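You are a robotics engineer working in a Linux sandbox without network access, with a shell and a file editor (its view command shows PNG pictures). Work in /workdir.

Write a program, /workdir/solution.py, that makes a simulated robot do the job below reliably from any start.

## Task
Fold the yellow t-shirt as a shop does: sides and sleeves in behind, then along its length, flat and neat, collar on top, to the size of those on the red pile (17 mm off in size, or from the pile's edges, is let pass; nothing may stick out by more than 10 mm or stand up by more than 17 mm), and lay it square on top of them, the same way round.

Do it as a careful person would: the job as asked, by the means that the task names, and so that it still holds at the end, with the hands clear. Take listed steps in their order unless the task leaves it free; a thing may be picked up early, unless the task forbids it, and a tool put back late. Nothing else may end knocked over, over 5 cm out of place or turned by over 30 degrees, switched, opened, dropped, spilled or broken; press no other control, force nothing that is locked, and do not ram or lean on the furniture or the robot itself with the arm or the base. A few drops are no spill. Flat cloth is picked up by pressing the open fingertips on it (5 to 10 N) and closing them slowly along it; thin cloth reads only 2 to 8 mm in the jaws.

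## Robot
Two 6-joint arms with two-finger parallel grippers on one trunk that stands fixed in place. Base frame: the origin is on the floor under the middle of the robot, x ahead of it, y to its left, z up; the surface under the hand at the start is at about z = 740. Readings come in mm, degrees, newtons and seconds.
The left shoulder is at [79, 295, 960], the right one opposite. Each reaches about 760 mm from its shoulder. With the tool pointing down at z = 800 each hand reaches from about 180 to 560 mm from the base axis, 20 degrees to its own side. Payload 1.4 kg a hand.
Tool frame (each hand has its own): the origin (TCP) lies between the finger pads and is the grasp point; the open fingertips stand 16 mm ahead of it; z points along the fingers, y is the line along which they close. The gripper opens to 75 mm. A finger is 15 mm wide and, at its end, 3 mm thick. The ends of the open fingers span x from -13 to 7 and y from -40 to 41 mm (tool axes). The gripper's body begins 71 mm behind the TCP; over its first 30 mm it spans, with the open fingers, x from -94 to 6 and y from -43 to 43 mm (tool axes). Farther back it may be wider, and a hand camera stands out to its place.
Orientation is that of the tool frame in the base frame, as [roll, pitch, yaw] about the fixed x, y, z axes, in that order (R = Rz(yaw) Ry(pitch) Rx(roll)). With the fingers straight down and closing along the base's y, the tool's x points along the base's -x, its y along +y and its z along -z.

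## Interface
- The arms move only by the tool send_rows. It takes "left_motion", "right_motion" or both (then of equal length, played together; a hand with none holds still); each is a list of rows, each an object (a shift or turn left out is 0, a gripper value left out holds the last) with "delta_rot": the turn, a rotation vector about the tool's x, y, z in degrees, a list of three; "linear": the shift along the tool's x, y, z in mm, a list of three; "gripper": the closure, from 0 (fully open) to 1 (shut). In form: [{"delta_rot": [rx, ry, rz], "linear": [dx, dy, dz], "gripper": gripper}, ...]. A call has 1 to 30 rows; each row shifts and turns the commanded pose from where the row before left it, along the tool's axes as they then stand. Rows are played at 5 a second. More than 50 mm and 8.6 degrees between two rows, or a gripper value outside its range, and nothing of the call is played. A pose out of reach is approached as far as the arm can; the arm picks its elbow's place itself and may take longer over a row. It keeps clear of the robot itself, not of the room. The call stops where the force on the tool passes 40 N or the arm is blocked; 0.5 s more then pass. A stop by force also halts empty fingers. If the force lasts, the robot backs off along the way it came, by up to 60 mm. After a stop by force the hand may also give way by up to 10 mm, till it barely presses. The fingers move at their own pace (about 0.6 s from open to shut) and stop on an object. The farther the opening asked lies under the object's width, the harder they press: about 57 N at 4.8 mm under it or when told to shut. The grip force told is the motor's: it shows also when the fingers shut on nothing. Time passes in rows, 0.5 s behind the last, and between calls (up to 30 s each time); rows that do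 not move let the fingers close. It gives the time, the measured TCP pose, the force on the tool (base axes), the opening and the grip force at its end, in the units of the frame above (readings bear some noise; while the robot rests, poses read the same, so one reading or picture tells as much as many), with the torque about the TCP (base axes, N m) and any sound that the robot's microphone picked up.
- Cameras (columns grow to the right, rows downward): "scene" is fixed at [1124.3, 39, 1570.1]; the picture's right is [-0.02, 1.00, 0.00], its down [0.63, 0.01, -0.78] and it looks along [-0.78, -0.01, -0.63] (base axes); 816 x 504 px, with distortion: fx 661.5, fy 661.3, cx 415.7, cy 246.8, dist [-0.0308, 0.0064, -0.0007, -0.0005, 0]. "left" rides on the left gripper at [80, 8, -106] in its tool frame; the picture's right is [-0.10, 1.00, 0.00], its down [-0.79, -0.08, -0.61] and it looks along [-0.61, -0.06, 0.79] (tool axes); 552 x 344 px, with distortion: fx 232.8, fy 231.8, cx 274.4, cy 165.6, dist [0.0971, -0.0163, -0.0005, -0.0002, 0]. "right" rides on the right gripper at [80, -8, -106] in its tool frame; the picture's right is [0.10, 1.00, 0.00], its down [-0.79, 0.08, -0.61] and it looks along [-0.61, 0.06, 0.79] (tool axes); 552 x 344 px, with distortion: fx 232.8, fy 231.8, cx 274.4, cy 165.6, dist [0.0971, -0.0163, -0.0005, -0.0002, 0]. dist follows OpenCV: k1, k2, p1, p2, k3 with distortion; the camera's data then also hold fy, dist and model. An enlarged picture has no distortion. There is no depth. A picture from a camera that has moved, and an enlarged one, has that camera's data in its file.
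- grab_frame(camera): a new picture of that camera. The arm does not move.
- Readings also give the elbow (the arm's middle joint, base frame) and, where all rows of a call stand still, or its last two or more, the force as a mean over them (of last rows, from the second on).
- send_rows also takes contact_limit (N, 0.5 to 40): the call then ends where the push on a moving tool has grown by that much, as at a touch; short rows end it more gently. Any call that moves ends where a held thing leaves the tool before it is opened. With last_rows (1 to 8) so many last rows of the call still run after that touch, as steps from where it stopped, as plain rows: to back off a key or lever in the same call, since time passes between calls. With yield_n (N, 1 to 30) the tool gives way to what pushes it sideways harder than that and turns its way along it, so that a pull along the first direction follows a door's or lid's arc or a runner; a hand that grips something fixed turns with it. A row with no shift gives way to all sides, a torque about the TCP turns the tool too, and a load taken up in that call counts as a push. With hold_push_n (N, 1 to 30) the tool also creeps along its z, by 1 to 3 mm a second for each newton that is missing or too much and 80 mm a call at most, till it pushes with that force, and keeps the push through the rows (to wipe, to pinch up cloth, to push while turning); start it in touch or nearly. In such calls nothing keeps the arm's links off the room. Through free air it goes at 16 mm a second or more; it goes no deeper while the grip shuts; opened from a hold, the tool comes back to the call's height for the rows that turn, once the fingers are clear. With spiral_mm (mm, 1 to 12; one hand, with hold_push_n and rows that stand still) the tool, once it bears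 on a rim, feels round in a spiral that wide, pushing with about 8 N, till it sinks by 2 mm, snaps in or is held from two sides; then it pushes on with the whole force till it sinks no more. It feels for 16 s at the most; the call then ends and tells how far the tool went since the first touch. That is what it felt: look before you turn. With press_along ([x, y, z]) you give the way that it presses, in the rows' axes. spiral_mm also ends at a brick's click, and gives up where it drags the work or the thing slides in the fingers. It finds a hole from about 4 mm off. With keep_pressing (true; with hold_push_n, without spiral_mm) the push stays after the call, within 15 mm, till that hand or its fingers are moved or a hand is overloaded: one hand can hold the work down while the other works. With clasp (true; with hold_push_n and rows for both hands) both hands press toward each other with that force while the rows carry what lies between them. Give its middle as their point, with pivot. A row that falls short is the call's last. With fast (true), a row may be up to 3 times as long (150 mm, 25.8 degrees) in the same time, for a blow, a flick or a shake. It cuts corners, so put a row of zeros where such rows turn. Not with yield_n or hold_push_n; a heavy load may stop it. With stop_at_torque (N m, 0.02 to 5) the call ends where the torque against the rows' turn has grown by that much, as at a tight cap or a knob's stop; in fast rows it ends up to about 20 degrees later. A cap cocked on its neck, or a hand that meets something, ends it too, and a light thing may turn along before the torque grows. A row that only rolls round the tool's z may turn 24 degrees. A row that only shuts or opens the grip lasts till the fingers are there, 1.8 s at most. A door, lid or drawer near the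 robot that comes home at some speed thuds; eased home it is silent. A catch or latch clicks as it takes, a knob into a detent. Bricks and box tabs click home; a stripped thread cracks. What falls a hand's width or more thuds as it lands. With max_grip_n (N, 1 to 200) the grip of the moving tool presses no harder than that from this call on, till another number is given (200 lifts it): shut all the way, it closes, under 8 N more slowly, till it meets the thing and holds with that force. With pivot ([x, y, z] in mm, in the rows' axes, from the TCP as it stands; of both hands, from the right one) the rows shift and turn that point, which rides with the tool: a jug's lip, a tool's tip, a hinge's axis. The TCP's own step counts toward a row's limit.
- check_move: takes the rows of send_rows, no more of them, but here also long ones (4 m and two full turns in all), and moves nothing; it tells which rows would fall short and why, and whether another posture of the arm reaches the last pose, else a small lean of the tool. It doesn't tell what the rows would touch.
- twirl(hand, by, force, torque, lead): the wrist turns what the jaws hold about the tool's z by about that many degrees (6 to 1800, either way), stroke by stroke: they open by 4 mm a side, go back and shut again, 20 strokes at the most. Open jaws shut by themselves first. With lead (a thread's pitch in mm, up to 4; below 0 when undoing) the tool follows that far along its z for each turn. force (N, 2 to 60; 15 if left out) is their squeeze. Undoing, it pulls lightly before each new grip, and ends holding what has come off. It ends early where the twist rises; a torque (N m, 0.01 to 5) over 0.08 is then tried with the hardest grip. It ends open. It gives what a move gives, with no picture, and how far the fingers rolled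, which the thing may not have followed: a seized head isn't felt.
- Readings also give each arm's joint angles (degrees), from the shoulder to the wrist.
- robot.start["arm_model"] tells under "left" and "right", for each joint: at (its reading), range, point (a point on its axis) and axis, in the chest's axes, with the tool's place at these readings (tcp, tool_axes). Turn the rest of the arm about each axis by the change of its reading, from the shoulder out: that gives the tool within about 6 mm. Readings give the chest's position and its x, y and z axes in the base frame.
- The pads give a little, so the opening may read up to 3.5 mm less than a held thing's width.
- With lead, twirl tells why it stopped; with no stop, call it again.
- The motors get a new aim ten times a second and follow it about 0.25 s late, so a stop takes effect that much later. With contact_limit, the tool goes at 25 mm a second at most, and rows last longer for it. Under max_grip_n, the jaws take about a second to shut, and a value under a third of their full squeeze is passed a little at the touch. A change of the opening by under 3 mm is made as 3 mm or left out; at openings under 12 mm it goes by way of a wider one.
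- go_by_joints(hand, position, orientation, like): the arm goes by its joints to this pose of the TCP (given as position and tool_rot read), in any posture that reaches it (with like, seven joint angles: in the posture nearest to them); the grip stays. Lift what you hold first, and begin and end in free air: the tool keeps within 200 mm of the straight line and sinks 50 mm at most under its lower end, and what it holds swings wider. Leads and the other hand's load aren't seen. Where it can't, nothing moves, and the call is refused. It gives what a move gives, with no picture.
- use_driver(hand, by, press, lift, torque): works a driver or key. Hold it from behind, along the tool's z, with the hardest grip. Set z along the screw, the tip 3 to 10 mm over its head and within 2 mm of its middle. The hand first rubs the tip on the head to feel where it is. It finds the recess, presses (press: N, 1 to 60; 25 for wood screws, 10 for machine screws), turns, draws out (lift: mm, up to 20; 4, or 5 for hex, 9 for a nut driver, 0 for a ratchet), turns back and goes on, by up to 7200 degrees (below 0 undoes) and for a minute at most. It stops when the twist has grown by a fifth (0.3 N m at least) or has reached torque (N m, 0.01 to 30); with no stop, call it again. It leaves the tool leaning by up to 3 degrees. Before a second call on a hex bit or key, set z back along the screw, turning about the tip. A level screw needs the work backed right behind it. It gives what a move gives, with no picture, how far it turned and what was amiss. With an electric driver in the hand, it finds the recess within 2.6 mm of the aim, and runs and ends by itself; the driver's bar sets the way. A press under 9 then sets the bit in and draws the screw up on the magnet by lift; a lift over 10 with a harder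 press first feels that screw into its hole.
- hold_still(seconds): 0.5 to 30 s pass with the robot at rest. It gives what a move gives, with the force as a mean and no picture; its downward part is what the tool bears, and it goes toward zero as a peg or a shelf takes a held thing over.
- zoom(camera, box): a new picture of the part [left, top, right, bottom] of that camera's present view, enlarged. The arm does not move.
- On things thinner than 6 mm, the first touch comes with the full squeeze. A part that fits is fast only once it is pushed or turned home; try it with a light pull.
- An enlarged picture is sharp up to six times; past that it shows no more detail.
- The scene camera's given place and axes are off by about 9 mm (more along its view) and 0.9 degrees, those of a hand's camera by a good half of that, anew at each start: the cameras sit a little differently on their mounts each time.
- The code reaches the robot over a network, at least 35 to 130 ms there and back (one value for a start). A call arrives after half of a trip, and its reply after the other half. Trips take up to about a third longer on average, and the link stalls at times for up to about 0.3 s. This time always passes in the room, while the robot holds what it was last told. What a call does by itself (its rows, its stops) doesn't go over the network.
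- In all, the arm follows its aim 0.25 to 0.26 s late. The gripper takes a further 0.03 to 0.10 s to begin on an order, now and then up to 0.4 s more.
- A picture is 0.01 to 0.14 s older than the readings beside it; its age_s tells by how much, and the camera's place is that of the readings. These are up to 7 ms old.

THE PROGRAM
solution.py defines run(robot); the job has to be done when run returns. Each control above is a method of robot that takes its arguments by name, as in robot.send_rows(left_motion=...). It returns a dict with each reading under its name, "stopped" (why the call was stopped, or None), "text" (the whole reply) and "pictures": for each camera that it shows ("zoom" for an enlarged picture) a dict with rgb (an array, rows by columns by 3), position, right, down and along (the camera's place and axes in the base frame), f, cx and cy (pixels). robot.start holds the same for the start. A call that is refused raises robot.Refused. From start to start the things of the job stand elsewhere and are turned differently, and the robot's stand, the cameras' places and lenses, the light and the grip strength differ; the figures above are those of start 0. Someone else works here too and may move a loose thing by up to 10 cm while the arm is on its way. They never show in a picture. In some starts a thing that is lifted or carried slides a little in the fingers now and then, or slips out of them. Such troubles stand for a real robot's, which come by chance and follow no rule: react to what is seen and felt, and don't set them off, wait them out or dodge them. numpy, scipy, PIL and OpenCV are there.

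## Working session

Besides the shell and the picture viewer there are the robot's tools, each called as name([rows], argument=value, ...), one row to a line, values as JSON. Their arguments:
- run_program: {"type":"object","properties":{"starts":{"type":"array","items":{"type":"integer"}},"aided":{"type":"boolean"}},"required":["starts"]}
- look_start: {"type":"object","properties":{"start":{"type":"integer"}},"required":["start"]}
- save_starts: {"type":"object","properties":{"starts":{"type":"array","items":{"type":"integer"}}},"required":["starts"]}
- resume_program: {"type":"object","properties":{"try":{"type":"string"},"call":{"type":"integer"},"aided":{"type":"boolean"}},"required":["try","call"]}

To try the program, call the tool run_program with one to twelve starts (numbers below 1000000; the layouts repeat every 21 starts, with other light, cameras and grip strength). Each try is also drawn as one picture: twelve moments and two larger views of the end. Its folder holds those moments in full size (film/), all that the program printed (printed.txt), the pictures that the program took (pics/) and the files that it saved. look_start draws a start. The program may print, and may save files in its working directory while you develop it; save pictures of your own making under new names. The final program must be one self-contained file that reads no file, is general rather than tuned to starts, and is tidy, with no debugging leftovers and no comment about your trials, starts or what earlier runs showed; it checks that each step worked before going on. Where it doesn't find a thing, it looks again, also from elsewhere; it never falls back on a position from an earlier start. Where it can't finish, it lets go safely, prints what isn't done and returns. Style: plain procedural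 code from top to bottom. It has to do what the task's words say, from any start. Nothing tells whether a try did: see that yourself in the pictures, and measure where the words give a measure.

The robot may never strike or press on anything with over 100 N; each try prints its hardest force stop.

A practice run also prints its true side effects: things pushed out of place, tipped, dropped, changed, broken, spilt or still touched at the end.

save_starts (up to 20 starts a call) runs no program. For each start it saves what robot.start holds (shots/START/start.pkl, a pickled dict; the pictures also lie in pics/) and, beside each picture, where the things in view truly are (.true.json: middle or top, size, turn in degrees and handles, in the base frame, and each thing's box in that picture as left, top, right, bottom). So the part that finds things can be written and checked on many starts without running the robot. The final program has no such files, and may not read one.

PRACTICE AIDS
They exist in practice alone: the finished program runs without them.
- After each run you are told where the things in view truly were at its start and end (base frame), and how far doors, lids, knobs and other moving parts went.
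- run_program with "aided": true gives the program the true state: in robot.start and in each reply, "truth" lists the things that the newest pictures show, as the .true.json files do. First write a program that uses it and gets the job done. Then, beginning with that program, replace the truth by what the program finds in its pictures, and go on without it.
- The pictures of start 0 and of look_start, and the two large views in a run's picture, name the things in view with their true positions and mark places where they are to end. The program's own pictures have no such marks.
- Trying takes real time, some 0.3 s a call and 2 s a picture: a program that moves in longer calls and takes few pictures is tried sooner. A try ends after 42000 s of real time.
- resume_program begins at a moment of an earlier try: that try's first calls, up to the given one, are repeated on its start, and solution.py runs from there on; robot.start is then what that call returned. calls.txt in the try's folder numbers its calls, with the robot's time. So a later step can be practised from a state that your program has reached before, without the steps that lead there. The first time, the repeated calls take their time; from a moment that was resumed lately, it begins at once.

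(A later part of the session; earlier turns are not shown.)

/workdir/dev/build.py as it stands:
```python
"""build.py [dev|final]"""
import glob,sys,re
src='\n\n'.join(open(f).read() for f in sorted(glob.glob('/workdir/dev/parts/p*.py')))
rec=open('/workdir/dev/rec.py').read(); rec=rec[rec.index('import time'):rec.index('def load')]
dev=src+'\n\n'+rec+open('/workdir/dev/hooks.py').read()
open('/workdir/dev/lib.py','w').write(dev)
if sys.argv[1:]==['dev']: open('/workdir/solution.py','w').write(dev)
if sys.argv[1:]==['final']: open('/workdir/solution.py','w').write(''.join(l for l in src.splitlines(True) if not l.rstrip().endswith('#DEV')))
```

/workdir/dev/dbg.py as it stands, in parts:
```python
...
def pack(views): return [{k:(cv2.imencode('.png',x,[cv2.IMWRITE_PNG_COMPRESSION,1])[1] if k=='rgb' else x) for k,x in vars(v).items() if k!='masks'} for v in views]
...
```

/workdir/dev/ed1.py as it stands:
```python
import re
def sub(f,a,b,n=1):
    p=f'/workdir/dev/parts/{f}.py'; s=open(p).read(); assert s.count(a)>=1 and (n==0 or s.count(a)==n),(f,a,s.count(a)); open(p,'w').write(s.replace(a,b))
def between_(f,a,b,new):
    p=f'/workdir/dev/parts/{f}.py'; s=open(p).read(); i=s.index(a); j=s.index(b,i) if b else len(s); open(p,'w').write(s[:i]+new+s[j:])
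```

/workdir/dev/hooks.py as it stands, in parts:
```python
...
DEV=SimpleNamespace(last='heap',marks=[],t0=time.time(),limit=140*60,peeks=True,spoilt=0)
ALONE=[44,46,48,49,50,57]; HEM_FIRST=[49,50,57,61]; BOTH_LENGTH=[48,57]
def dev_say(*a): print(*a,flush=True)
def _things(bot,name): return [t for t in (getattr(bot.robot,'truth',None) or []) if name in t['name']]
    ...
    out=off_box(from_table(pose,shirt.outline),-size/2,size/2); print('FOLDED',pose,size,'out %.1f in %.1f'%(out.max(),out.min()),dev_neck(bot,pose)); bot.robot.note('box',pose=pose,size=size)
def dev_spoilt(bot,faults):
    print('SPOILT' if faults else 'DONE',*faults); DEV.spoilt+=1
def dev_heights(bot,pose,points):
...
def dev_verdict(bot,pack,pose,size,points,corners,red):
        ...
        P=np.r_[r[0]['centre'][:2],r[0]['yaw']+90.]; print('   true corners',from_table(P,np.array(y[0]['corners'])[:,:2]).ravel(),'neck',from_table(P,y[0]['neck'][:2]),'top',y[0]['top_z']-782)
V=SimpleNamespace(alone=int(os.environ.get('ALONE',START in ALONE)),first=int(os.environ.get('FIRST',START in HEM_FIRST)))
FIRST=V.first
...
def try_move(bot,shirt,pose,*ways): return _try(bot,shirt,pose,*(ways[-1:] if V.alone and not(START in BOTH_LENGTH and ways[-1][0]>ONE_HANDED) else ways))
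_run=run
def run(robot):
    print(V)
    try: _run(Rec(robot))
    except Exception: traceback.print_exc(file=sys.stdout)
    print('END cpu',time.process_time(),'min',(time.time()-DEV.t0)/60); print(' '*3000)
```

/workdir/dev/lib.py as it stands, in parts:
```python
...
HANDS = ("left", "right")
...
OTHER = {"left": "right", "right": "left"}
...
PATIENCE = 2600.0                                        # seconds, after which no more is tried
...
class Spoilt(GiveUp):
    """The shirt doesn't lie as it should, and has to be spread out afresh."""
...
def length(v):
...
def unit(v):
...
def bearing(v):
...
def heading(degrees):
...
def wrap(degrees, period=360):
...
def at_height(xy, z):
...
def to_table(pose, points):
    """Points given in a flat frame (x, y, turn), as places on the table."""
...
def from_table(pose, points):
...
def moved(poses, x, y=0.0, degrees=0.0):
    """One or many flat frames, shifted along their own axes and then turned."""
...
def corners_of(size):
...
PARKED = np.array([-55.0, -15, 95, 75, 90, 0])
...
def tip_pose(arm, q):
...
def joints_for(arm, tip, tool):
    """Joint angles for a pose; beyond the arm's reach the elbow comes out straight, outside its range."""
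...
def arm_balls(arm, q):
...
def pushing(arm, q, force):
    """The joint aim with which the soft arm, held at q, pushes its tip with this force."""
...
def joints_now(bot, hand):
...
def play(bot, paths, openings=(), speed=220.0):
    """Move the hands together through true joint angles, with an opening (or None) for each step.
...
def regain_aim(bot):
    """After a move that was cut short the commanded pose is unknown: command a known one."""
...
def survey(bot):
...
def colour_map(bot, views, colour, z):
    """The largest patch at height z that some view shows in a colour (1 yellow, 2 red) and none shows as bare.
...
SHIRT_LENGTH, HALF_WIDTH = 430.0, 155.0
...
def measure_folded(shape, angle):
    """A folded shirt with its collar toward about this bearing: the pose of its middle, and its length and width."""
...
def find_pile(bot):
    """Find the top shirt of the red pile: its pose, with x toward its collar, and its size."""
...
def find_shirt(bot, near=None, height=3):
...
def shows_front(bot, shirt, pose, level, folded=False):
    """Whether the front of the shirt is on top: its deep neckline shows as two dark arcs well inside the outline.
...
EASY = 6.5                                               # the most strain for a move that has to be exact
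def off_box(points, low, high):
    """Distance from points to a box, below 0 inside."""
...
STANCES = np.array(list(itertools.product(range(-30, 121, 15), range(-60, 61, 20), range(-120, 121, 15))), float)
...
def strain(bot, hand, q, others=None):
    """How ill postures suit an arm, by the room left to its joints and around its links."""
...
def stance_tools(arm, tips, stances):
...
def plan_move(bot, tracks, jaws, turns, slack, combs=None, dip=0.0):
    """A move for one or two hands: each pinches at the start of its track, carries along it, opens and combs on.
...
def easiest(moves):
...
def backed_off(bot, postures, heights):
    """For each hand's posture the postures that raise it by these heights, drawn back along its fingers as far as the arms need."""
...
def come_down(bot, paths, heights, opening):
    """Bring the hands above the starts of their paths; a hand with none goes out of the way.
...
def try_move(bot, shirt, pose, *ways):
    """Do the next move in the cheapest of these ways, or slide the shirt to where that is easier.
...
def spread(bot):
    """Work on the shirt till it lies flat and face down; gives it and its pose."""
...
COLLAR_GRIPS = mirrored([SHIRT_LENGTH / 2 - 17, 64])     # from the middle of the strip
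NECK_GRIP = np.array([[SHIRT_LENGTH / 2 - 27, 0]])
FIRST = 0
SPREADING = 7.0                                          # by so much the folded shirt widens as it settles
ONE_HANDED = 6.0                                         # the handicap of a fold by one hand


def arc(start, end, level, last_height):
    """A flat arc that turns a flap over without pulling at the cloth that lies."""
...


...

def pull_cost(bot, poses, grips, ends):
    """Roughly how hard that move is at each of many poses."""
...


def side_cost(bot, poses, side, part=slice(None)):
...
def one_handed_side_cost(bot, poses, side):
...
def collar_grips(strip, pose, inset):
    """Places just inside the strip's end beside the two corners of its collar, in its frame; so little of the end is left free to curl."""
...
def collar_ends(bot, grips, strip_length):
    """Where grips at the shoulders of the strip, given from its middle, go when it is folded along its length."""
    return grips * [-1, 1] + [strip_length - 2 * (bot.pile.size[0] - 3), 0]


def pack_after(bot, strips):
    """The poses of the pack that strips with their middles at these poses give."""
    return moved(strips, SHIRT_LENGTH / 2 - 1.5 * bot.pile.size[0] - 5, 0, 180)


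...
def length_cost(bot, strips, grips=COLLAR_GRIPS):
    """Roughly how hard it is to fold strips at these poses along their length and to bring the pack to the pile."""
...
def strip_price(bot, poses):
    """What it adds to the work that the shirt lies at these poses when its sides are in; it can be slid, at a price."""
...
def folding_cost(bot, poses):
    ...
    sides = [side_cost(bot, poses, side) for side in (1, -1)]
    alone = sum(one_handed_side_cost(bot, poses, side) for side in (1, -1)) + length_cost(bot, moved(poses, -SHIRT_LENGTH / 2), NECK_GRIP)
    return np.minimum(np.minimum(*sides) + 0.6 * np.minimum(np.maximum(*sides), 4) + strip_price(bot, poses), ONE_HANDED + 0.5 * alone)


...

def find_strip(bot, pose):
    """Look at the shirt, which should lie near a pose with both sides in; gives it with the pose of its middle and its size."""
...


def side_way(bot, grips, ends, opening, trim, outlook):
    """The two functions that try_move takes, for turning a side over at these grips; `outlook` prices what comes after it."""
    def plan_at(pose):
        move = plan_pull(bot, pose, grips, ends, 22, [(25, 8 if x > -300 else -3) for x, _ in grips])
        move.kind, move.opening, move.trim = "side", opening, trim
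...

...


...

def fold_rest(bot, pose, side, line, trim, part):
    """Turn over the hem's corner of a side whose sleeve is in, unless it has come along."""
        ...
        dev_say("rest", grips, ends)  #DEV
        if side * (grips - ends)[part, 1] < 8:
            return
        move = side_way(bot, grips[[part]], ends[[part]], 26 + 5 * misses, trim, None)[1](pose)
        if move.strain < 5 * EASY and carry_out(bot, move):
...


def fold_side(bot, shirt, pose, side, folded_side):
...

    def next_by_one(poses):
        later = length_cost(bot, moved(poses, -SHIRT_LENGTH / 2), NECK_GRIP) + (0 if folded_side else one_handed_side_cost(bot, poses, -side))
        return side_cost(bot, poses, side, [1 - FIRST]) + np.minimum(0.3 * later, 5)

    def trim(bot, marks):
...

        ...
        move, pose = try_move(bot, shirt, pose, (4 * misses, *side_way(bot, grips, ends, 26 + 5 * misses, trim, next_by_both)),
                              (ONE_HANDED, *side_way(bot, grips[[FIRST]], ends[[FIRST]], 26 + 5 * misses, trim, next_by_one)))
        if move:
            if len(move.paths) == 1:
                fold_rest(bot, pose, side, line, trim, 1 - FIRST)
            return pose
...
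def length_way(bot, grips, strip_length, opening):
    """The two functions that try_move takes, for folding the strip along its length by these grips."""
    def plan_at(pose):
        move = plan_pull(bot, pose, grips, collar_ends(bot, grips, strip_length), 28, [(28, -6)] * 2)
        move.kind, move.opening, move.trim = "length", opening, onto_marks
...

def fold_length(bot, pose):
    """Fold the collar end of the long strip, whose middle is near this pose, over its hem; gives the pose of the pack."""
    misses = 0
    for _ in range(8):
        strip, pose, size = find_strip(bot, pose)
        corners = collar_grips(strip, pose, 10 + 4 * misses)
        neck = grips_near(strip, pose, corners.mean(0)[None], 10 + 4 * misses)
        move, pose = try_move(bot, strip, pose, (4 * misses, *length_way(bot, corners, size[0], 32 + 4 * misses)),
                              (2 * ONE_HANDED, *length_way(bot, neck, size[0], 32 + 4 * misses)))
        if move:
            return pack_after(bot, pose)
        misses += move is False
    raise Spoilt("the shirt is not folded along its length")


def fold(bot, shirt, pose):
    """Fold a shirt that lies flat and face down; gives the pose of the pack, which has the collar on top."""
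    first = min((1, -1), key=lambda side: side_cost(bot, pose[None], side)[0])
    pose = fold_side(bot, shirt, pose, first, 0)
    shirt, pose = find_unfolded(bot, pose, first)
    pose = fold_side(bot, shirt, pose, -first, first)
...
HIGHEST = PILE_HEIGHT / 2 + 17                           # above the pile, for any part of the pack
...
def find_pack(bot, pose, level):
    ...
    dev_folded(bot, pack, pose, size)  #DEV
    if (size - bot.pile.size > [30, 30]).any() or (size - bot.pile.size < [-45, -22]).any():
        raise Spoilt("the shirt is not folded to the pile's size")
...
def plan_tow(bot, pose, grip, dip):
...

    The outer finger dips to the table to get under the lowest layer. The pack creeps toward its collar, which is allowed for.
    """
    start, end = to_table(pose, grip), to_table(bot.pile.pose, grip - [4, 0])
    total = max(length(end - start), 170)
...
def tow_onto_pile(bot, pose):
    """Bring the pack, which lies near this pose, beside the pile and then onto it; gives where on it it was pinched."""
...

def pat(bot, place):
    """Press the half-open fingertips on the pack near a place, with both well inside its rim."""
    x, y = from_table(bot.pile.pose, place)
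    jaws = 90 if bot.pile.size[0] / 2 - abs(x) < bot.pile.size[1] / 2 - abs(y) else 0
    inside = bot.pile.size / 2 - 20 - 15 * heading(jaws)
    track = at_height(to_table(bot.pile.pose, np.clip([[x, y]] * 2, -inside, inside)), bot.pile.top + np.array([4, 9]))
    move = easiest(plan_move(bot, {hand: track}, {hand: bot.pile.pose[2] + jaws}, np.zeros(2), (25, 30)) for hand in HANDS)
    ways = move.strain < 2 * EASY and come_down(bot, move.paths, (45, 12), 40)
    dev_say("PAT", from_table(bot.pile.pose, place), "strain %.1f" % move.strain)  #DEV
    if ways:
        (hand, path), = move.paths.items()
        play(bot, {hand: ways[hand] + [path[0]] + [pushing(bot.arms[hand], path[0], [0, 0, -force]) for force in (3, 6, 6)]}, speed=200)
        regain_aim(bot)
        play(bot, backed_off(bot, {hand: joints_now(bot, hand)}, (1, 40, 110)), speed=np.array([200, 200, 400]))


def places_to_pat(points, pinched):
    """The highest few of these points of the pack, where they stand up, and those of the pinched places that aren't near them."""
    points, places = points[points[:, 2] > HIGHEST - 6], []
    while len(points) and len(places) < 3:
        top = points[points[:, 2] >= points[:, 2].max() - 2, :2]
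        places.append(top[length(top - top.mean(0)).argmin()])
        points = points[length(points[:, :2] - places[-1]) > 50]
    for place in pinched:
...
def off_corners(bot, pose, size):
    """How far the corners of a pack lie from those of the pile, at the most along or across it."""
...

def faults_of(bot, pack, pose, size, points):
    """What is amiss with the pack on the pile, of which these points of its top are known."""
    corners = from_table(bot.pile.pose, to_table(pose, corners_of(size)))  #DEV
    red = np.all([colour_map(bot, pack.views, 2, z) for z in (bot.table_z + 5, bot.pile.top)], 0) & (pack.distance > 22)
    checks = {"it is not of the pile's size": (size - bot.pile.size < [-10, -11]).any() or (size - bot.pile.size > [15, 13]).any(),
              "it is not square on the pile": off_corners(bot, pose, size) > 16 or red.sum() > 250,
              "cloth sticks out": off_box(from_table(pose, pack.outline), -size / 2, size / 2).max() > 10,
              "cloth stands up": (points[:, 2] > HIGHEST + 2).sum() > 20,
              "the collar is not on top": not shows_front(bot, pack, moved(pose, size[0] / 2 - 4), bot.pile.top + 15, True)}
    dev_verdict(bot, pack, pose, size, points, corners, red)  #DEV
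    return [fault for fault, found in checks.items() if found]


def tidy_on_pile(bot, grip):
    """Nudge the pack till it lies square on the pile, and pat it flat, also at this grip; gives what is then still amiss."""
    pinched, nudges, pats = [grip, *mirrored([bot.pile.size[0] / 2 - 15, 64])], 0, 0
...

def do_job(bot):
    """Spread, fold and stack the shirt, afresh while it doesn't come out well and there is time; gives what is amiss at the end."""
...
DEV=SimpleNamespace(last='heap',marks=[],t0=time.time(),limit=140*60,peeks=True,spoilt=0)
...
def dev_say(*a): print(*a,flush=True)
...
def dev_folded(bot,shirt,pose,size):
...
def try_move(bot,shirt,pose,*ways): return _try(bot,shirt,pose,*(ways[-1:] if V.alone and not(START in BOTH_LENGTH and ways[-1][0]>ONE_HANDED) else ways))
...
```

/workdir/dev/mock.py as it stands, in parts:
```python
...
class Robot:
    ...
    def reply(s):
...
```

```bash
cd /workdir/dev; cat > e35.py <<'EOF'
from ed1 import *
# ---- 1, 2, 3: folding
sub('p5_fold','''NECK_GRIP = np.array([[SHIRT_LENGTH / 2 - 27, 0]])
FIRST = 0
SPREADING = 7.0                                          # by so much the folded shirt widens as it settles
''','''SPREADING = 13.0                                         # by so much the folded shirt widens as it settles
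DRAG = 200.0                                             # so far the hem follows when the collar is lifted
''')
between_('p5_fold','def arc(','def pull_cost','''def flat_arc(start, end, level):
    """The way of a hand that turns a flap over without pulling at the cloth that lies."""
    share = np.linspace(0, 1, 9)
    heights = (22 if length(end - start) < 380 else 28) * share + (10 + 0.3 * length(end - start)) * np.sin(np.pi * share)
    return at_height(start + (end - start) * (1 - np.cos(np.pi * share[:, None])) / 2, level + heights)


def steep_arc(start, end, level):
    """The way of a hand that lifts the end of a strip straight up, which draws the rest along, and lays it back over that."""
    share = np.array([0, 0, 0, 0, 0, 0.04, 0.14, 0.43, 0.72, 0.91, 1])
    return at_height(start + (end - start) * share[:, None], level + np.array([0, 70, 150, 220, 275, 235, 190, 135, 80, 45, 28]))


def plan_pull(bot, pose, grips, ends, arc, combs):
    """The move that pinches at one or two grips and turns the cloth over in an arc to these ends, all in the frame of a pose.

    Each of `combs` tells how far the opened fingers go on and up, to lay the flap's edge flat.
    """
    starts, ends = to_table(pose, grips), to_table(pose, ends)
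    way = unit((ends - starts).mean(0))
    tracks = [arc(start, end, bot.table_z) for start, end in zip(starts, ends)]
    move = easiest(plan_move(bot, dict(zip(hands, tracks)), dict.fromkeys(hands, bearing(way)), np.zeros(len(tracks[0])), (30, 25),
                             {hand: np.r_[on * way, up] for hand, (on, up) in zip(hands, combs)}) for hands in (HANDS, HANDS[::-1]))
    move.follows = np.eye(2) - 2 * np.outer(way, way)
    return move


''')
sub('p5_fold','return grips * [-1, 1] + [strip_length - 2 * (bot.pile.size[0] - 3), 0]','return grips * [-1, 1] + [strip_length - 2 * (bot.pile.size[0] + 3) + DRAG, 0]')
sub('p5_fold','return moved(strips, SHIRT_LENGTH / 2 - 1.5 * bot.pile.size[0] - 5, 0, 180)','return moved(strips, SHIRT_LENGTH / 2 - 1.5 * bot.pile.size[0] - 12 + DRAG, 0, 180)')
sub('p5_fold',' + length_cost(bot, moved(poses, -SHIRT_LENGTH / 2), NECK_GRIP)\n    return np.minimum(np.minimum(*sides) + 0.6 * np.minimum(np.maximum(*sides), 4) + strip_price(bot, poses), ONE_HANDED + 0.5 * alone)',
 '\n    return np.minimum(np.minimum(*sides) + 0.6 * np.minimum(np.maximum(*sides), 4), ONE_HANDED + 0.5 * alone) + strip_price(bot, poses)')
between_('p5_fold','def find_strip','def side_way','')
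sub('p5_fold','plan_pull(bot, pose, grips, ends, 22, [','plan_pull(bot, pose, grips, ends, flat_arc, [')
sub('p5_fold','def fold_rest(bot, pose, side, line, trim, part):','def fold_rest(bot, pose, side, line, trim):')
sub('p5_fold','(grips - ends)[part, 1] < 8','(grips - ends)[1, 1] < 8')
sub('p5_fold','grips[[part]], ends[[part]]','grips[1:], ends[1:]')
sub('p5_fold','''        later = length_cost(bot, moved(poses, -SHIRT_LENGTH / 2), NECK_GRIP) + (0 if folded_side else one_handed_side_cost(bot, poses, -side))
        return side_cost(bot, poses, side, [1 - FIRST]) + np.minimum(0.3 * later, 5)
''','''        later = strip_price(bot, poses) + (0 if folded_side else np.minimum(0.3 * one_handed_side_cost(bot, poses, -side), 3))
        return side_cost(bot, poses, side, [1]) + later
''')
sub('p5_fold','grips[[FIRST]], ends[[FIRST]]','grips[:1], ends[:1]')
sub('p5_fold','trim, 1 - FIRST)','trim)')
sub('p5_fold','collar_ends(bot, grips, strip_length), 28, [','collar_ends(bot, grips, strip_length), steep_arc if DRAG else flat_arc, [')
between_('p5_fold','def fold_length','def fold(bot','''def fold_length(bot, pose):
    """Fold the collar end of the long strip, whose middle is near this pose, over its hem; gives the pose of the pack."""
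    misses, wanted = 0, np.array([SHIRT_LENGTH, bot.pile.size[1] - SPREADING])
    for _ in range(8):
        strip = find_shirt(bot, to_table(pose, corners_of(wanted + 40)), 7)
        pose, size = measure_folded(strip, pose[2])
        dev_folded(bot, strip, pose, size)  #DEV
        if misses and size[0] < bot.pile.size[0] + 50:                   # the collar was dropped, but over the hem
            return moved(pose, 0, 0, 180)
        if (np.abs(size - wanted) > [45, 18]).any():
            raise Spoilt("the sides are not folded in to the pile's width")
        grips = collar_grips(strip, pose, 10 + 4 * misses)
        move, pose = try_move(bot, strip, pose, (0, *length_way(bot, grips, size[0], 32 + 4 * misses)))
        if move:
            return pack_after(bot, pose)
        misses += move is False
    raise Spoilt("the shirt is not folded along its length")


''')
# ---- 4: tow
sub('p6_pile','''The pack creeps toward its collar, which is allowed for.''','''The pack creeps toward its collar and after the hand, which is allowed for.''')
sub('p6_pile','to_table(bot.pile.pose, grip - [4, 0])','to_table(bot.pile.pose, grip - [4, 7 * np.sign(grip[1])])')
# ---- 5: pat
between_('p6_pile','def pat(','def places_to_pat','''def pat(bot, place):
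    """Press the half-open fingertips on the pack near a place, with both well inside its rim."""
    x, y = from_table(bot.pile.pose, place)
    jaws = 90 if bot.pile.size[0] / 2 - abs(x) < bot.pile.size[1] / 2 - abs(y) else 0
    inside = bot.pile.size / 2 - 20 - 15 * heading(jaws)
    tip = at_height(to_table(bot.pile.pose, np.clip([x, y], -inside, inside)), bot.pile.top + 4)
    options = []
    for hand, arm in bot.arms.items():
        tools = stance_tools(arm, tip, STANCES)
        q = joints_for(arm, tip + [0, 0, 1] * (np.abs(tools[:, 2, :2]) @ [7, 20])[:, None], tools)
        cost = (strain(bot, hand, q, arm_balls(bot.arms[OTHER[hand]], PARKED)) + 3 * (1 + tools[:, 2, 2]) + 12 * tools[:, 2, 1] ** 2
                + (wrap(bearing(tools[..., 1]) - bot.pile.pose[2] - jaws, 180) / 25) ** 2)
        options.append((cost.min(), hand, q[cost.argmin()]))
    cost, hand, q = min(options, key=lambda option: option[0])
    ways = cost < 3 * EASY and come_down(bot, {hand: [q]}, (45, 12), 40)
    dev_say("PAT", from_table(bot.pile.pose, place), hand, "cost %.1f" % cost, "lean %.0f" % np.degrees(np.arccos(-tip_pose(bot.arms[hand], q)[1][2, 2])))  #DEV
    if ways:
        play(bot, {hand: ways[hand] + [q] + [pushing(bot.arms[hand], q, [0, 0, -force]) for force in (3, 6, 6)]}, speed=200)
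        regain_aim(bot)
        play(bot, backed_off(bot, {hand: joints_now(bot, hand)}, (1, 40, 110)), speed=np.array([200, 200, 400]))


''')
EOF
python3 e35.py; python3 widths.py 030 | tail -40; grep -h -A1 "^VERDICT" ../runs/030*/*/printed.txt ../runs/031*/*/printed.txt 2>/dev/null | head -80; ls ../runs | tail -5
```

```text
23 P226x183 si:428x176+8 sl:425x179+7 le:430x180+9 P224x184 le:225x185+4 to1:223x189+9 nu1:225x192+5 h40.0/43.0 pat:224x193+5 h32.0/38.0 DONE
    
24 P225x183 si:430x176+5 sl:430x177+4 P227x181 le:233x186+19 sl1:232x182+21 to1:229x186+13 nu1:228x181+18 nu1:230x189+8 nu1:234x190+8 h42.0/43.0 pat:235x189+10 h36.0/33.0 pat:237x189+9 h30.0/33.0 DONE
    
25 P225x187 SPOI
     si:430x180+3 sl:432x182+4 le:432x183+4 P224x185 le:217x182+5 sl1:211x181+7 to1:210x179+6 to1:210x183+6 h42.0/51.0 pat:213x188+4 nu1:213x186+12 nu1:217x188+17 h42.0/44.0 pat:213x188+13 h32.0/44.0 SPOI
     si:435x172+7 sl:436x173+5 P220x187 le:229x177+2 sl1:227x179+2 to1:221x186+5 nu1:214x191+11 nu1:211x199+15 nu1:212x198+15 h40.0/42.0 pat:216x201+14 nu1:214x208+14 h44.0/45.0 pat:218x209+13 nu1:224x210+14 h36.0/34.0 SPOI
    
27 P219x182 si:427x179+4 sl:432x176+6 P221x185 le:229x181+7 to1:223x188+6 nu1:224x186+5 h38.0/42.0 pat:226x188+6 h32.0/33.0 DONE
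    
28 P233x185 si:432x176+16 sl:430x173+14 le:431x178+14 P226x185 le:229x185+4 sl1:229x182+6 to1:237x192+16 nu1:240x196+14 nu1:243x193+16 h34.0/40.0 pat:244x192+14 h30.0/34.0 SPOI
     si:427x182+4 sl:430x179+5 le:429x180+9 P224x185 le:230x184+3 sl1:230x182+2 to1:223x189+6 nu1:224x191+8 h36.0/41.0 pat:226x193+8 h30.0/35.0 DONE
    
31 P220x188 si:433x186+9 sl:436x187+3 P221x188 le:219x203+6 to1:218x210+4 nu1:218x210+8 nu1:222x211+12 h28.0/43.0 SPOI
     SPOI
     si:427x184+13 sl:430x186+9 P222x187 le:224x195+2 to1:219x198+3 nu1:223x201+4 h36.0/40.0 pat:222x204+3 nu1:224x206+4 h42.0/34.0 pat:226x207+4 h30.0/34.0 SPOI
    
35 P225x184
42 P224x188 si:426x181+7 sl:420x188+9 P218x192 le:243x193+5 sl1:246x190+7 to1:246x201+4 nu1:238x212+6 nu1:240x210+6 nu1:240x208+6 h38.0/36.0 pat:243x207+7 nu1:242x211+8 h36.0/32.0 pat:238x207+8 h28.0/33.0 SPOI
     si:433x186+12 sl:434x178+13 P225x200 le:206x191+3 sl1:207x191+4 to1:219x205+5 h42.0/41.0 pat:219x204+4 h40.0/37.0 pat:219x206+6 h36.0/35.0 DONE
    
43 P228x185 si:432x187+4 sl:433x182+8 P229x185 le:230x193+2 sl1:230x196+4 to1:223x200+5 nu1:222x197+2 h38.0/36.0 pat:227x199+5 nu1:227x197+5 h32.0/39.0 DONE
    
47 P222x189 si:432x187+4 sl:428x187+3 P224x193 le:226x184+5 sl1:228x188+5 to1:227x197+4 nu1:224x198+4 nu1:228x195+4 nu1:230x195+4 h60.0/40.0 pat:231x194+4 h32.0/34.0 DONE
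    
54 P225x189 si:422x185+7 sl:406x187+11 P224x191 le:232x218+6 sl1:230x216+10 to1:222x245+6 SPOI
     si:430x188+5 sl:435x185+5 P221x191 le:226x196+2 to1:220x197+8 nu1:219x204+3 nu1:217x205+4 h36.0/40.0 pat:213x210+5 h70.0/32.0 pat:219x208+4 h32.0/32.0 SPOI
    
55 P275x178 SPOI
     si:418x168+7 sl:413x176+7 sl:412x177+11 sl:414x177+12 P290x168 le:280x186+11 sl1:280x191+7 to1:249x219+12 SPOI
     SPOI
     si:426x166+4 sl:417x168+8 sl:410x164+11 P281x168 le:276x199+21 SPOI
    
031_start56
031_start57
031_start59
031_start61
031_start76
```

```bash
cd /workdir/dev; for d in ../runs/029_* ../runs/030_* ../runs/031_*; do grep -H -A2 "^VERDICT" $d/printed.txt | sed 's#../runs/##; s#/printed.txt##' | cut -c1-230; done
```

```text
029_start21:VERDICT size [-2.2 12.6] corners [-12.4  17.   -9.9   5.6   0.5  -6.7  -2.    4.7] out 9.5 red 0
029_start21-   true corners [-100.9  -91.6  111.   -78.    62.5  105.1 -125.4   91.9] neck [ 77.1 -39.7] top 34.0
029_start21-SPOILT it is not square on the pile the collar is not on top
029_start22:VERDICT size [-10.2   5.1] corners [-21.8   8.8 -11.5   1.5  -5.2  -3.5 -15.5   3.8] out 7.2 red 0
029_start22-SPOILT it is not square on the pile the collar is not on top
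029_start22-  #353 send_rows t=527.0 real=5/8740 L [333.8, 178.2, 1180.9] F[0.0, 3.0, -2.8] w74.8 R [417.0, -128.4, 1143.2] F[-0.5, -0.9, -2.8] w75.0 
029_start29:VERDICT size [-6.6  7.5] corners [-25.5   6.5 -18.9  -0.1 -13.   -7.4 -19.6  -0.9] out 7.2 red 0
029_start29-   true corners [-111.1 -101.4   77.9  -83.9   67.5   82.5 -125.    88.5] neck [75.1 15.4] top 35.0
029_start29-SPOILT it is not square on the pile
029_start32:VERDICT size [3.  3.8] corners [-10.2  17.2 -12.9   4.3  -1.9   0.9   0.7  13.7] out 5.0 red 0
029_start32-SPOILT it is not square on the pile cloth stands up
029_start32-  #282 send_rows t=368.0 real=6/6791 L [461.0, 174.5, 1218.1] F[-1.0, 0.8, -1.3] w74.6 R [508.0, -77.9, 1150.6] F[4.2, 1.9, 3.0] w74.9 
--
029_start32:VERDICT size [ 9.  26.3] corners [-19.2  33.7 -27.2  12.8  -7.5 -12.5   0.5   8.4] out 3.8 red 0
029_start32-SPOILT it is not of the pile's size it is not square on the pile the collar is not on top
029_start32-  #508 send_rows t=701.5 real=5/11141 L [462.6, 170.6, 1220.7] F[-0.2, 0.6, -0.8] w74.9 R [508.2, -79.3, 1149.2] F[4.9, 3.4, 3.5] w74.6 
029_start39:VERDICT size [12.1  7.2] corners [  0.5   7.4 -11.6   2.   -7.   -5.2   5.1   0.2] out 6.1 red 0
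029_start39-SPOILT cloth stands up
029_start39-  #458 send_rows t=692.5 real=6/11388 L [476.8, 387.0, 1166.0] F[1.7, -1.5, -1.0] w75.0 R [213.8, -173.8, 1056.2] F[1.6, 0.1, 2.1] w75.0 
029_start51:VERDICT size [-2.7 16.7] corners [-16.9  15.  -14.    7.2  -6.8  -9.4  -9.7  -1.6] out 21.0 red 0
029_start51-   true corners [-116.4  -87.5   81.7  -96.6   60.8  102.4 -122.8   94.5] neck [ 86.4 -34.5] top 33.0
029_start51-SPOILT it is not of the pile's size it is not square on the pile cloth sticks out the collar is not on top
030_start23:VERDICT size [0.6 9.1] corners [-4.1  2.1 -4.7 -0.  -2.8 -9.1 -2.2 -6.9] out 4.8 red 0
030_start23-   true corners [-107.9  -91.8   78.9  -82.3   89.6   99.2 -109.2   89.2] neck [97.3 -7.6] top 38.0
030_start23-DONE
030_start24:VERDICT size [10.1  7.5] corners [ 2.6 -1.1 -7.4 -0.8 -7.7 -8.3  2.3 -8.6] out 9.3 red 0
030_start24-DONE
030_start24-The shirt is folded and lies on the pile.
030_start25:VERDICT size [-10.7   2.5] corners [  1.9  -9.4  12.9   2.5   2.4   0.2  -8.6 -11.7] out 13.1 red 0
030_start25-   true corners [-106.9  -81.6   59.5 -100.4   91.6   90.5  -88.6   99.4] neck [72.2 58.3] top 44.0
030_start25-SPOILT cloth sticks out the collar is not on top
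--
030_start25:VERDICT size [ 4.  23.6] corners [  2.2  11.9  -1.7  19.8  -9.1  -3.6  -5.2 -11.5] out 14.4 red 0
030_start25-   true corners [-113.   -77.    83.   -97.    75.4  108.   -99.3  102. ] neck [91.4 23.6] top 34.0
030_start25-SPOILT it is not of the pile's size it is not square on the pile cloth sticks out
030_start27:VERDICT size [5.6 3.6] corners [ -1.1   1.   -6.5  -7.3   0.3 -10.8   5.8  -2.6] out 5.6 red 0
030_start27-   true corners [-108.6 -103.5   85.8  -82.6   93.8   89.2 -108.9   80.8] neck [98.8 -7.2] top 33.0
030_start27-DONE
030_start28:VERDICT size [17.9  7.4] corners [ 8.1  8.1 -9.9  4.4 -7.  -2.9 11.   0.8] out 14.3 red 0
030_start28-SPOILT it is not of the pile's size cloth sticks out
030_start28-  #275 send_rows t=403.7 real=8/5032 L [501.0, 417.9, 1108.7] F[-4.2, -0.1, -1.6] w75.0 R [334.9, -177.8, 1180.6] F[-0.5, -1.4, -4.0] w74.8 
--
030_start28:VERDICT size [1.9 8.3] corners [  7.2  -4.4   5.4   4.5  -2.3  -3.6  -0.5 -12.6] out 7.8 red 0
030_start28-DONE
030_start28-The shirt is folded and lies on the pile.
030_start31:VERDICT size [ 1.8 23.7] corners [ -3.2  12.7  -5.   10.7  -3.1 -12.9  -1.3 -11. ] out 11.5 red 0
030_start31-   true corners [-110.8  -97.1   81.6  -98.7   93.1   79.9 -100.7   92.1] neck [102.4  -2.8] top 43.0
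030_start31-SPOILT it is not of the pile's size cloth sticks out
--
030_start31:VERDICT size [ 4.2 20.2] corners [-3.5 16.2 -7.6 10.3 -2.1 -9.9  1.9 -3.9] out 3.8 red 0
030_start31-   true corners [-115.2  -86.1   69.4 -100.4   74.4  111.5 -107.7  100.3] neck [99.1 22.1] top 34.0
030_start31-SPOILT it is not of the pile's size it is not square on the pile
030_start42:VERDICT size [19.9 15.7] corners [  1.4  12.6 -18.4   7.  -13.5  -8.6   6.3  -3. ] out 8.3 red 0
030_start42-   true corners [-128.2  -69.    79.   -66.5   95.5  108.2 -105.3  116.5] neck [108.9  36.3] top 33.0
030_start42-SPOILT it is not of the pile's size it is not square on the pile
--
030_start42:VERDICT size [-5.5  6.2] corners [-6.1  5.1 -0.6  0.6  3.7 -5.5 -1.9 -1. ] out 5.7 red 0
030_start42-DONE
030_start42-The shirt is folded and lies on the pile.
030_start43:VERDICT size [-2.  11.9] corners [ -8.6   6.5  -6.5  -0.5  -0.4 -12.2  -2.5  -5.3] out 5.1 red 0
030_start43-   true corners [  77.1  -88.7   90.6   84.1 -113.2   95.3 -120.3  -86.9] neck [91.1 -3.5] top 39.0
030_start43-DONE
030_start47:VERDICT size [6.6 1.2] corners [ -2.7  -1.1  -9.2   3.3 -12.9   2.2  -6.4  -2.2] out 4.5 red 0
030_start47-   true corners [-126.2  -82.3   69.4  -84.3  101.    88.8 -109.1   95.4] neck [90.1 -1.7] top 34.0
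030_start47-DONE
030_start54:VERDICT size [-2.7 16.4] corners [  0.1   2.1   2.8   3.4   1.6 -13.   -1.  -14.2] out 4.3 red 0
030_start54-SPOILT it is not of the pile's size
030_start54-  #674 send_rows t=1031.4 real=6/11189 L [502.9, 418.1, 1106.0] F[7.5, -1.6, 3.3] w74.6 R [348.5, -163.3, 1192.9] F[0.1, 0.8, 1.7] w75.0 
031_start44:VERDICT size [-2.2 14.1] corners [ -0.9   3.1   1.2   4.1   0.3 -10.   -1.8 -11. ] out 6.6 red 0
031_start44-   true corners [  79.1  -87.3  105.9   89.8  -99.4   94.6 -115.2  -81.1] neck [92.2 -4.8] top 44.0
031_start44-SPOILT it is not of the pile's size
031_start48:VERDICT size [ 5.8 29.8] corners [  0.6   4.6  -5.2   5.9  -6.4 -23.9  -0.6 -25.2] out 14.9 red 0
031_start48-   true corners [  57.5 -125.2   81.2   96.9  -95.2   94.1 -124.9  -90.6] neck [ 88.7 -46.7] top 36.0
031_start48-SPOILT it is not of the pile's size it is not square on the pile cloth sticks out
031_start49:VERDICT size [-1.9 20.8] corners [ -0.8   7.8   1.2  12.6  -3.2  -8.2  -5.1 -13. ] out 8.9 red 0
031_start49-SPOILT it is not of the pile's size
031_start49-  #311 send_rows t=476.5 real=6/6571 L [447.4, 471.3, 1209.7] F[0.1, -0.1, -2.5] w74.9 R [372.2, -334.8, 1174.8] F[2.6, -0.3, 3.9] w74.9 
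031_start50:VERDICT size [ 9.  19.5] corners [  4.3   6.7  -4.7   7.1  -5.  -12.4   4.  -12.8] out 11.3 red 0
031_start50-   true corners [ -98.2 -110.    80.8  -78.6   62.9   93.6  -96.   108.2] neck [113.7 -10.6] top 38.0
031_start50-SPOILT it is not of the pile's size cloth sticks out
031_start53:VERDICT size [16.8 23.5] corners [-28.   35.8 -39.1 -16.5   7.  -35.   18.1  17.4] out 18.3 red 0
031_start53-SPOILT it is not of the pile's size it is not square on the pile cloth sticks out cloth stands up
031_start53-  #284 send_rows t=418.7 real=4/5060 L [305.1, 422.8, 1155.7] F[-1.8, 1.5, -1.9] w75.0 R [534.6, -132.1, 1201.4] F[-3.0, -2.6, -1.7] w74.8 
031_start57:VERDICT size [-0.8 12. ] corners [-3.7  4.6 -2.9  2.3 -0.8 -9.7 -1.6 -7.4] out 4.1 red 0
031_start57-DONE
031_start57-The shirt is folded and lies on the pile.
```

```bash
cd /workdir/dev; python3 summ.py 031 37 56 | cut -c1-200 | head -120; cat t_next.py
```

```text
37 (L16): line#56 ends#71 cuffs#86 D hem ~#108 line#120 ends#132 U cuffs#150 U line#165 ends#180 D sh#198 line#213 ends#228 U line#246 ends!m#260 line#278 ends#296 D line#313 
     **Not done: dev time limit** cpu 383 min 120
56 (L14): line#56 ends#74 line#89 ends#104 hem ~#132 line#144 ends#162 line#174 ends#195 line#207 ends#222 D sh ~#241 line#256 ends#271 line#283 
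     **Not done: dev time limit** cpu 177 min 117
"""What the present spread() would do in recorded states."""
import os; os.environ['OPENBLAS_NUM_THREADS']='1'
from dbg import *
import lib,glob,io,contextlib,re
from t_feas import blob
from multiprocessing import Pool
class Stop(Exception): pass
def states(runs,prev,nxt):
    for r in sorted(p for a in runs for p in glob.glob(f'/workdir/runs/{a}_*')):
        L=[e for e in load(r) if e[1] in('note:look','note:move')]; lays=[np.array(m.split(),float) for m in re.findall(r'MOVE (?:line|ends|cuffs|shoulders|hem) strain \S+ cost \S+ \[([^]]*)\]',open(r+'/printed.txt').read())]; j=-1
        for i,e in enumerate(L[:-1]):
            j+=e[1]=='note:move' and e[2]['kind'] in('line','ends','cuffs','shoulders','hem')
            if e[1]=='note:look' and e[2]['what'] in prev and L[i+1][2].get('kind') in nxt:
                yield os.path.basename(r).replace('_start',':')+f'#{e[0]}',{k:e[2][k] for k in('bot','outline','truth','what')},lays[j]
def one(a):
    name,k,lay=a; bot=SimpleNamespace(**k['bot'],reply={'time_s':0}); s=blob(k['outline']); y=[t for t in k['truth'] if 'yellow' in t['name']][0]; own=np.array(y['own_corners'])[:,:2]
    v=np.array(y['neck'][:2])-own[2:].mean(0); b=own[3]-own[2]; up=bool(v[0]*b[1]-v[1]*b[0]>0)
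    last=SimpleNamespace(kind=k['what'],lay=lay,neck=moved(lay,50)[:2] if k['what']=='shoulders' else None,face_up=up if k['what']=='shoulders' else None)
    src=__import__('inspect').getsource(lib.spread).replace('find_shirt(bot, None, 8), None, []','S, LAST, [LAST.kind]').replace('last = move if carry_out(bot, move) else None','return move')
    G=dict(vars(lib),S=s,LAST=last,shows_front=lambda *a:up); exec(src,G); t=time.process_time()
    with contextlib.redirect_stdout(io.StringIO()): m=G['spread'](bot)
    if isinstance(m,tuple): return f'{name} READY'
    g=[tip_pose(bot.arms[h],p[0])[0][:2] for h,p in m.paths.items()]
    return f"{name} {k['what']} {'U' if up else 'D'} -> {m.kind} cost {getattr(m,'cost',0):.0f} strain {m.strain:.0f} lay {getattr(m,'lay',[0,0,0])[2]:.0f} up {m.face_up} "+' '.join('%s%.0f'%('HHCC'[length(own-p).argmin()],length(own-p).min()) for p in g)+f' {time.process_time()-t:.0f}s'
if __name__=='__main__':
    with Pool(2) as p:
        for r in p.imap(one,list(states(*(a.split(',') for a in sys.argv[1:4])))): print(r,flush=True)
```

```bash
cd /workdir/dev; cat > e36.py <<'EOF'
from ed1 import *
sub('p6_pile','(size - bot.pile.size > [30, 30]).any()','(size - bot.pile.size > [28, 19]).any()')
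between_('p6_pile','def faults_of','def tidy_on_pile','''def faults_of(bot, pack, pose, size, points):
    """By how much the pack on the pile, of whose top these points are known, goes beyond each limit; below 0 within it."""
    corners = from_table(bot.pile.pose, to_table(pose, corners_of(size)))  #DEV
    red = np.all([colour_map(bot, pack.views, 2, z) for z in (bot.table_z + 5, bot.pile.top)], 0) & (pack.distance > 22)
    collar = shows_front(bot, pack, moved(pose, size[0] / 2 - 4), bot.pile.top + 15, True)
    dev_verdict(bot, pack, pose, size, points, corners, red)  #DEV
    return {"it is not of the pile's size": np.abs(size - bot.pile.size - [6, 2]).max() - 14,
            "it is not square on the pile": max(off_corners(bot, pose, size) - 17, red.sum() / 50 - 8),
            "cloth sticks out": 1.5 * (off_box(from_table(pose, pack.outline), -size / 2, size / 2).max() - 10),
            "cloth stands up": np.sort(np.r_[np.zeros(20), points[:, 2]])[-20] - HIGHEST - 3,
            "the collar is not on top": -np.inf if collar else np.inf}


''')
sub('p6_pile','gives what is then still amiss.','gives its faults as they then are.')
between_('p7_run','def do_job','def run','''ROUND = 420.0                                            # seconds, about what it takes to do the job once


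def do_job(bot):
    """Spread, fold and stack the shirt, afresh while it doesn't come out well and there is time; gives what is amiss at the end.

    The more time there is left, the farther within the limits the work has to be.
    """
    survey(bot)
    find_pile(bot)
    while True:
        try:
            pack = fold(bot, *spread(bot))
            faults = tidy_on_pile(bot, tow_onto_pile(bot, pack))
        except Spoilt as reason:
            faults = {str(reason): np.inf}
        rounds_left = (PATIENCE - bot.reply["time_s"]) // ROUND
        dev_spoilt(bot, faults, rounds_left)  #DEV
        if rounds_left < 1 or max(faults.values()) <= -min(rounds_left, 3):
            return [fault for fault, excess in faults.items() if excess > 0]


''')
import re
p='/workdir/dev/hooks.py'; s=open(p).read()
s=s.replace('''def dev_spoilt(bot,faults):
    print('SPOILT' if faults else 'DONE',*faults); DEV.spoilt+=1''','''def dev_spoilt(bot,faults,left):
    m=max(faults.values()); print('SPOILT' if m>0 else 'DONE' if m<=-min(left,3) else 'SPOILT marginal',*[f'{k} ({v:.1f})' for k,v in faults.items() if v>-3]); DEV.spoilt+=1''')
s=s.replace("ALONE=[44,46,48,49,50,57]; HEM_FIRST=[49,50,57,61]; BOTH_LENGTH=[48,57]\n","FLAT=[]\n")
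i=s.index('V=SimpleNamespace(alone'); j=s.index('_run=run')
s=s[:i]+"if int(os.environ.get('FLAT',START in FLAT)): DRAG=0.0\n"+s[j:]
s=s.replace("    print(V)\n","    print('DRAG',DRAG)\n")
open(p,'w').write(s)
EOF
python3 e36.py; python3 build.py; ./py show9.py 031 37:71,86,108,132,150,180,198,228,296 56:74,104,132,162,195,222,241; cat show9.py | head -30
```

```text
"""show9.py run start:n,n ... : chosen looks, whole work area"""
from dbg import *
from show import draw
ims=[];lab=[]
for a in sys.argv[2:]:
    s,ns=a.split(':'); ns=[int(n) for n in ns.split(',')]
    for l in looks(f'{sys.argv[1]}_start{s}'):
        if l[3]['n'] in ns:
            b=l[1]; c=np.array([400.,np.clip(l[3]['outline'][:,1].mean(),-380,380)]); im=draw(*l,900,2.3,c)
            for h in HANDS: cv2.circle(im,tuple(top_px(b.arms[h].root,c,900,2.3).tolist()),int(662/2.3),(255,255,255),1)
            ims.append(im); lab.append(f"{s} #{l[3]['n']} {l[0]}")
sheet(ims,'/workdir/view/a.png',5,labels=lab)
```

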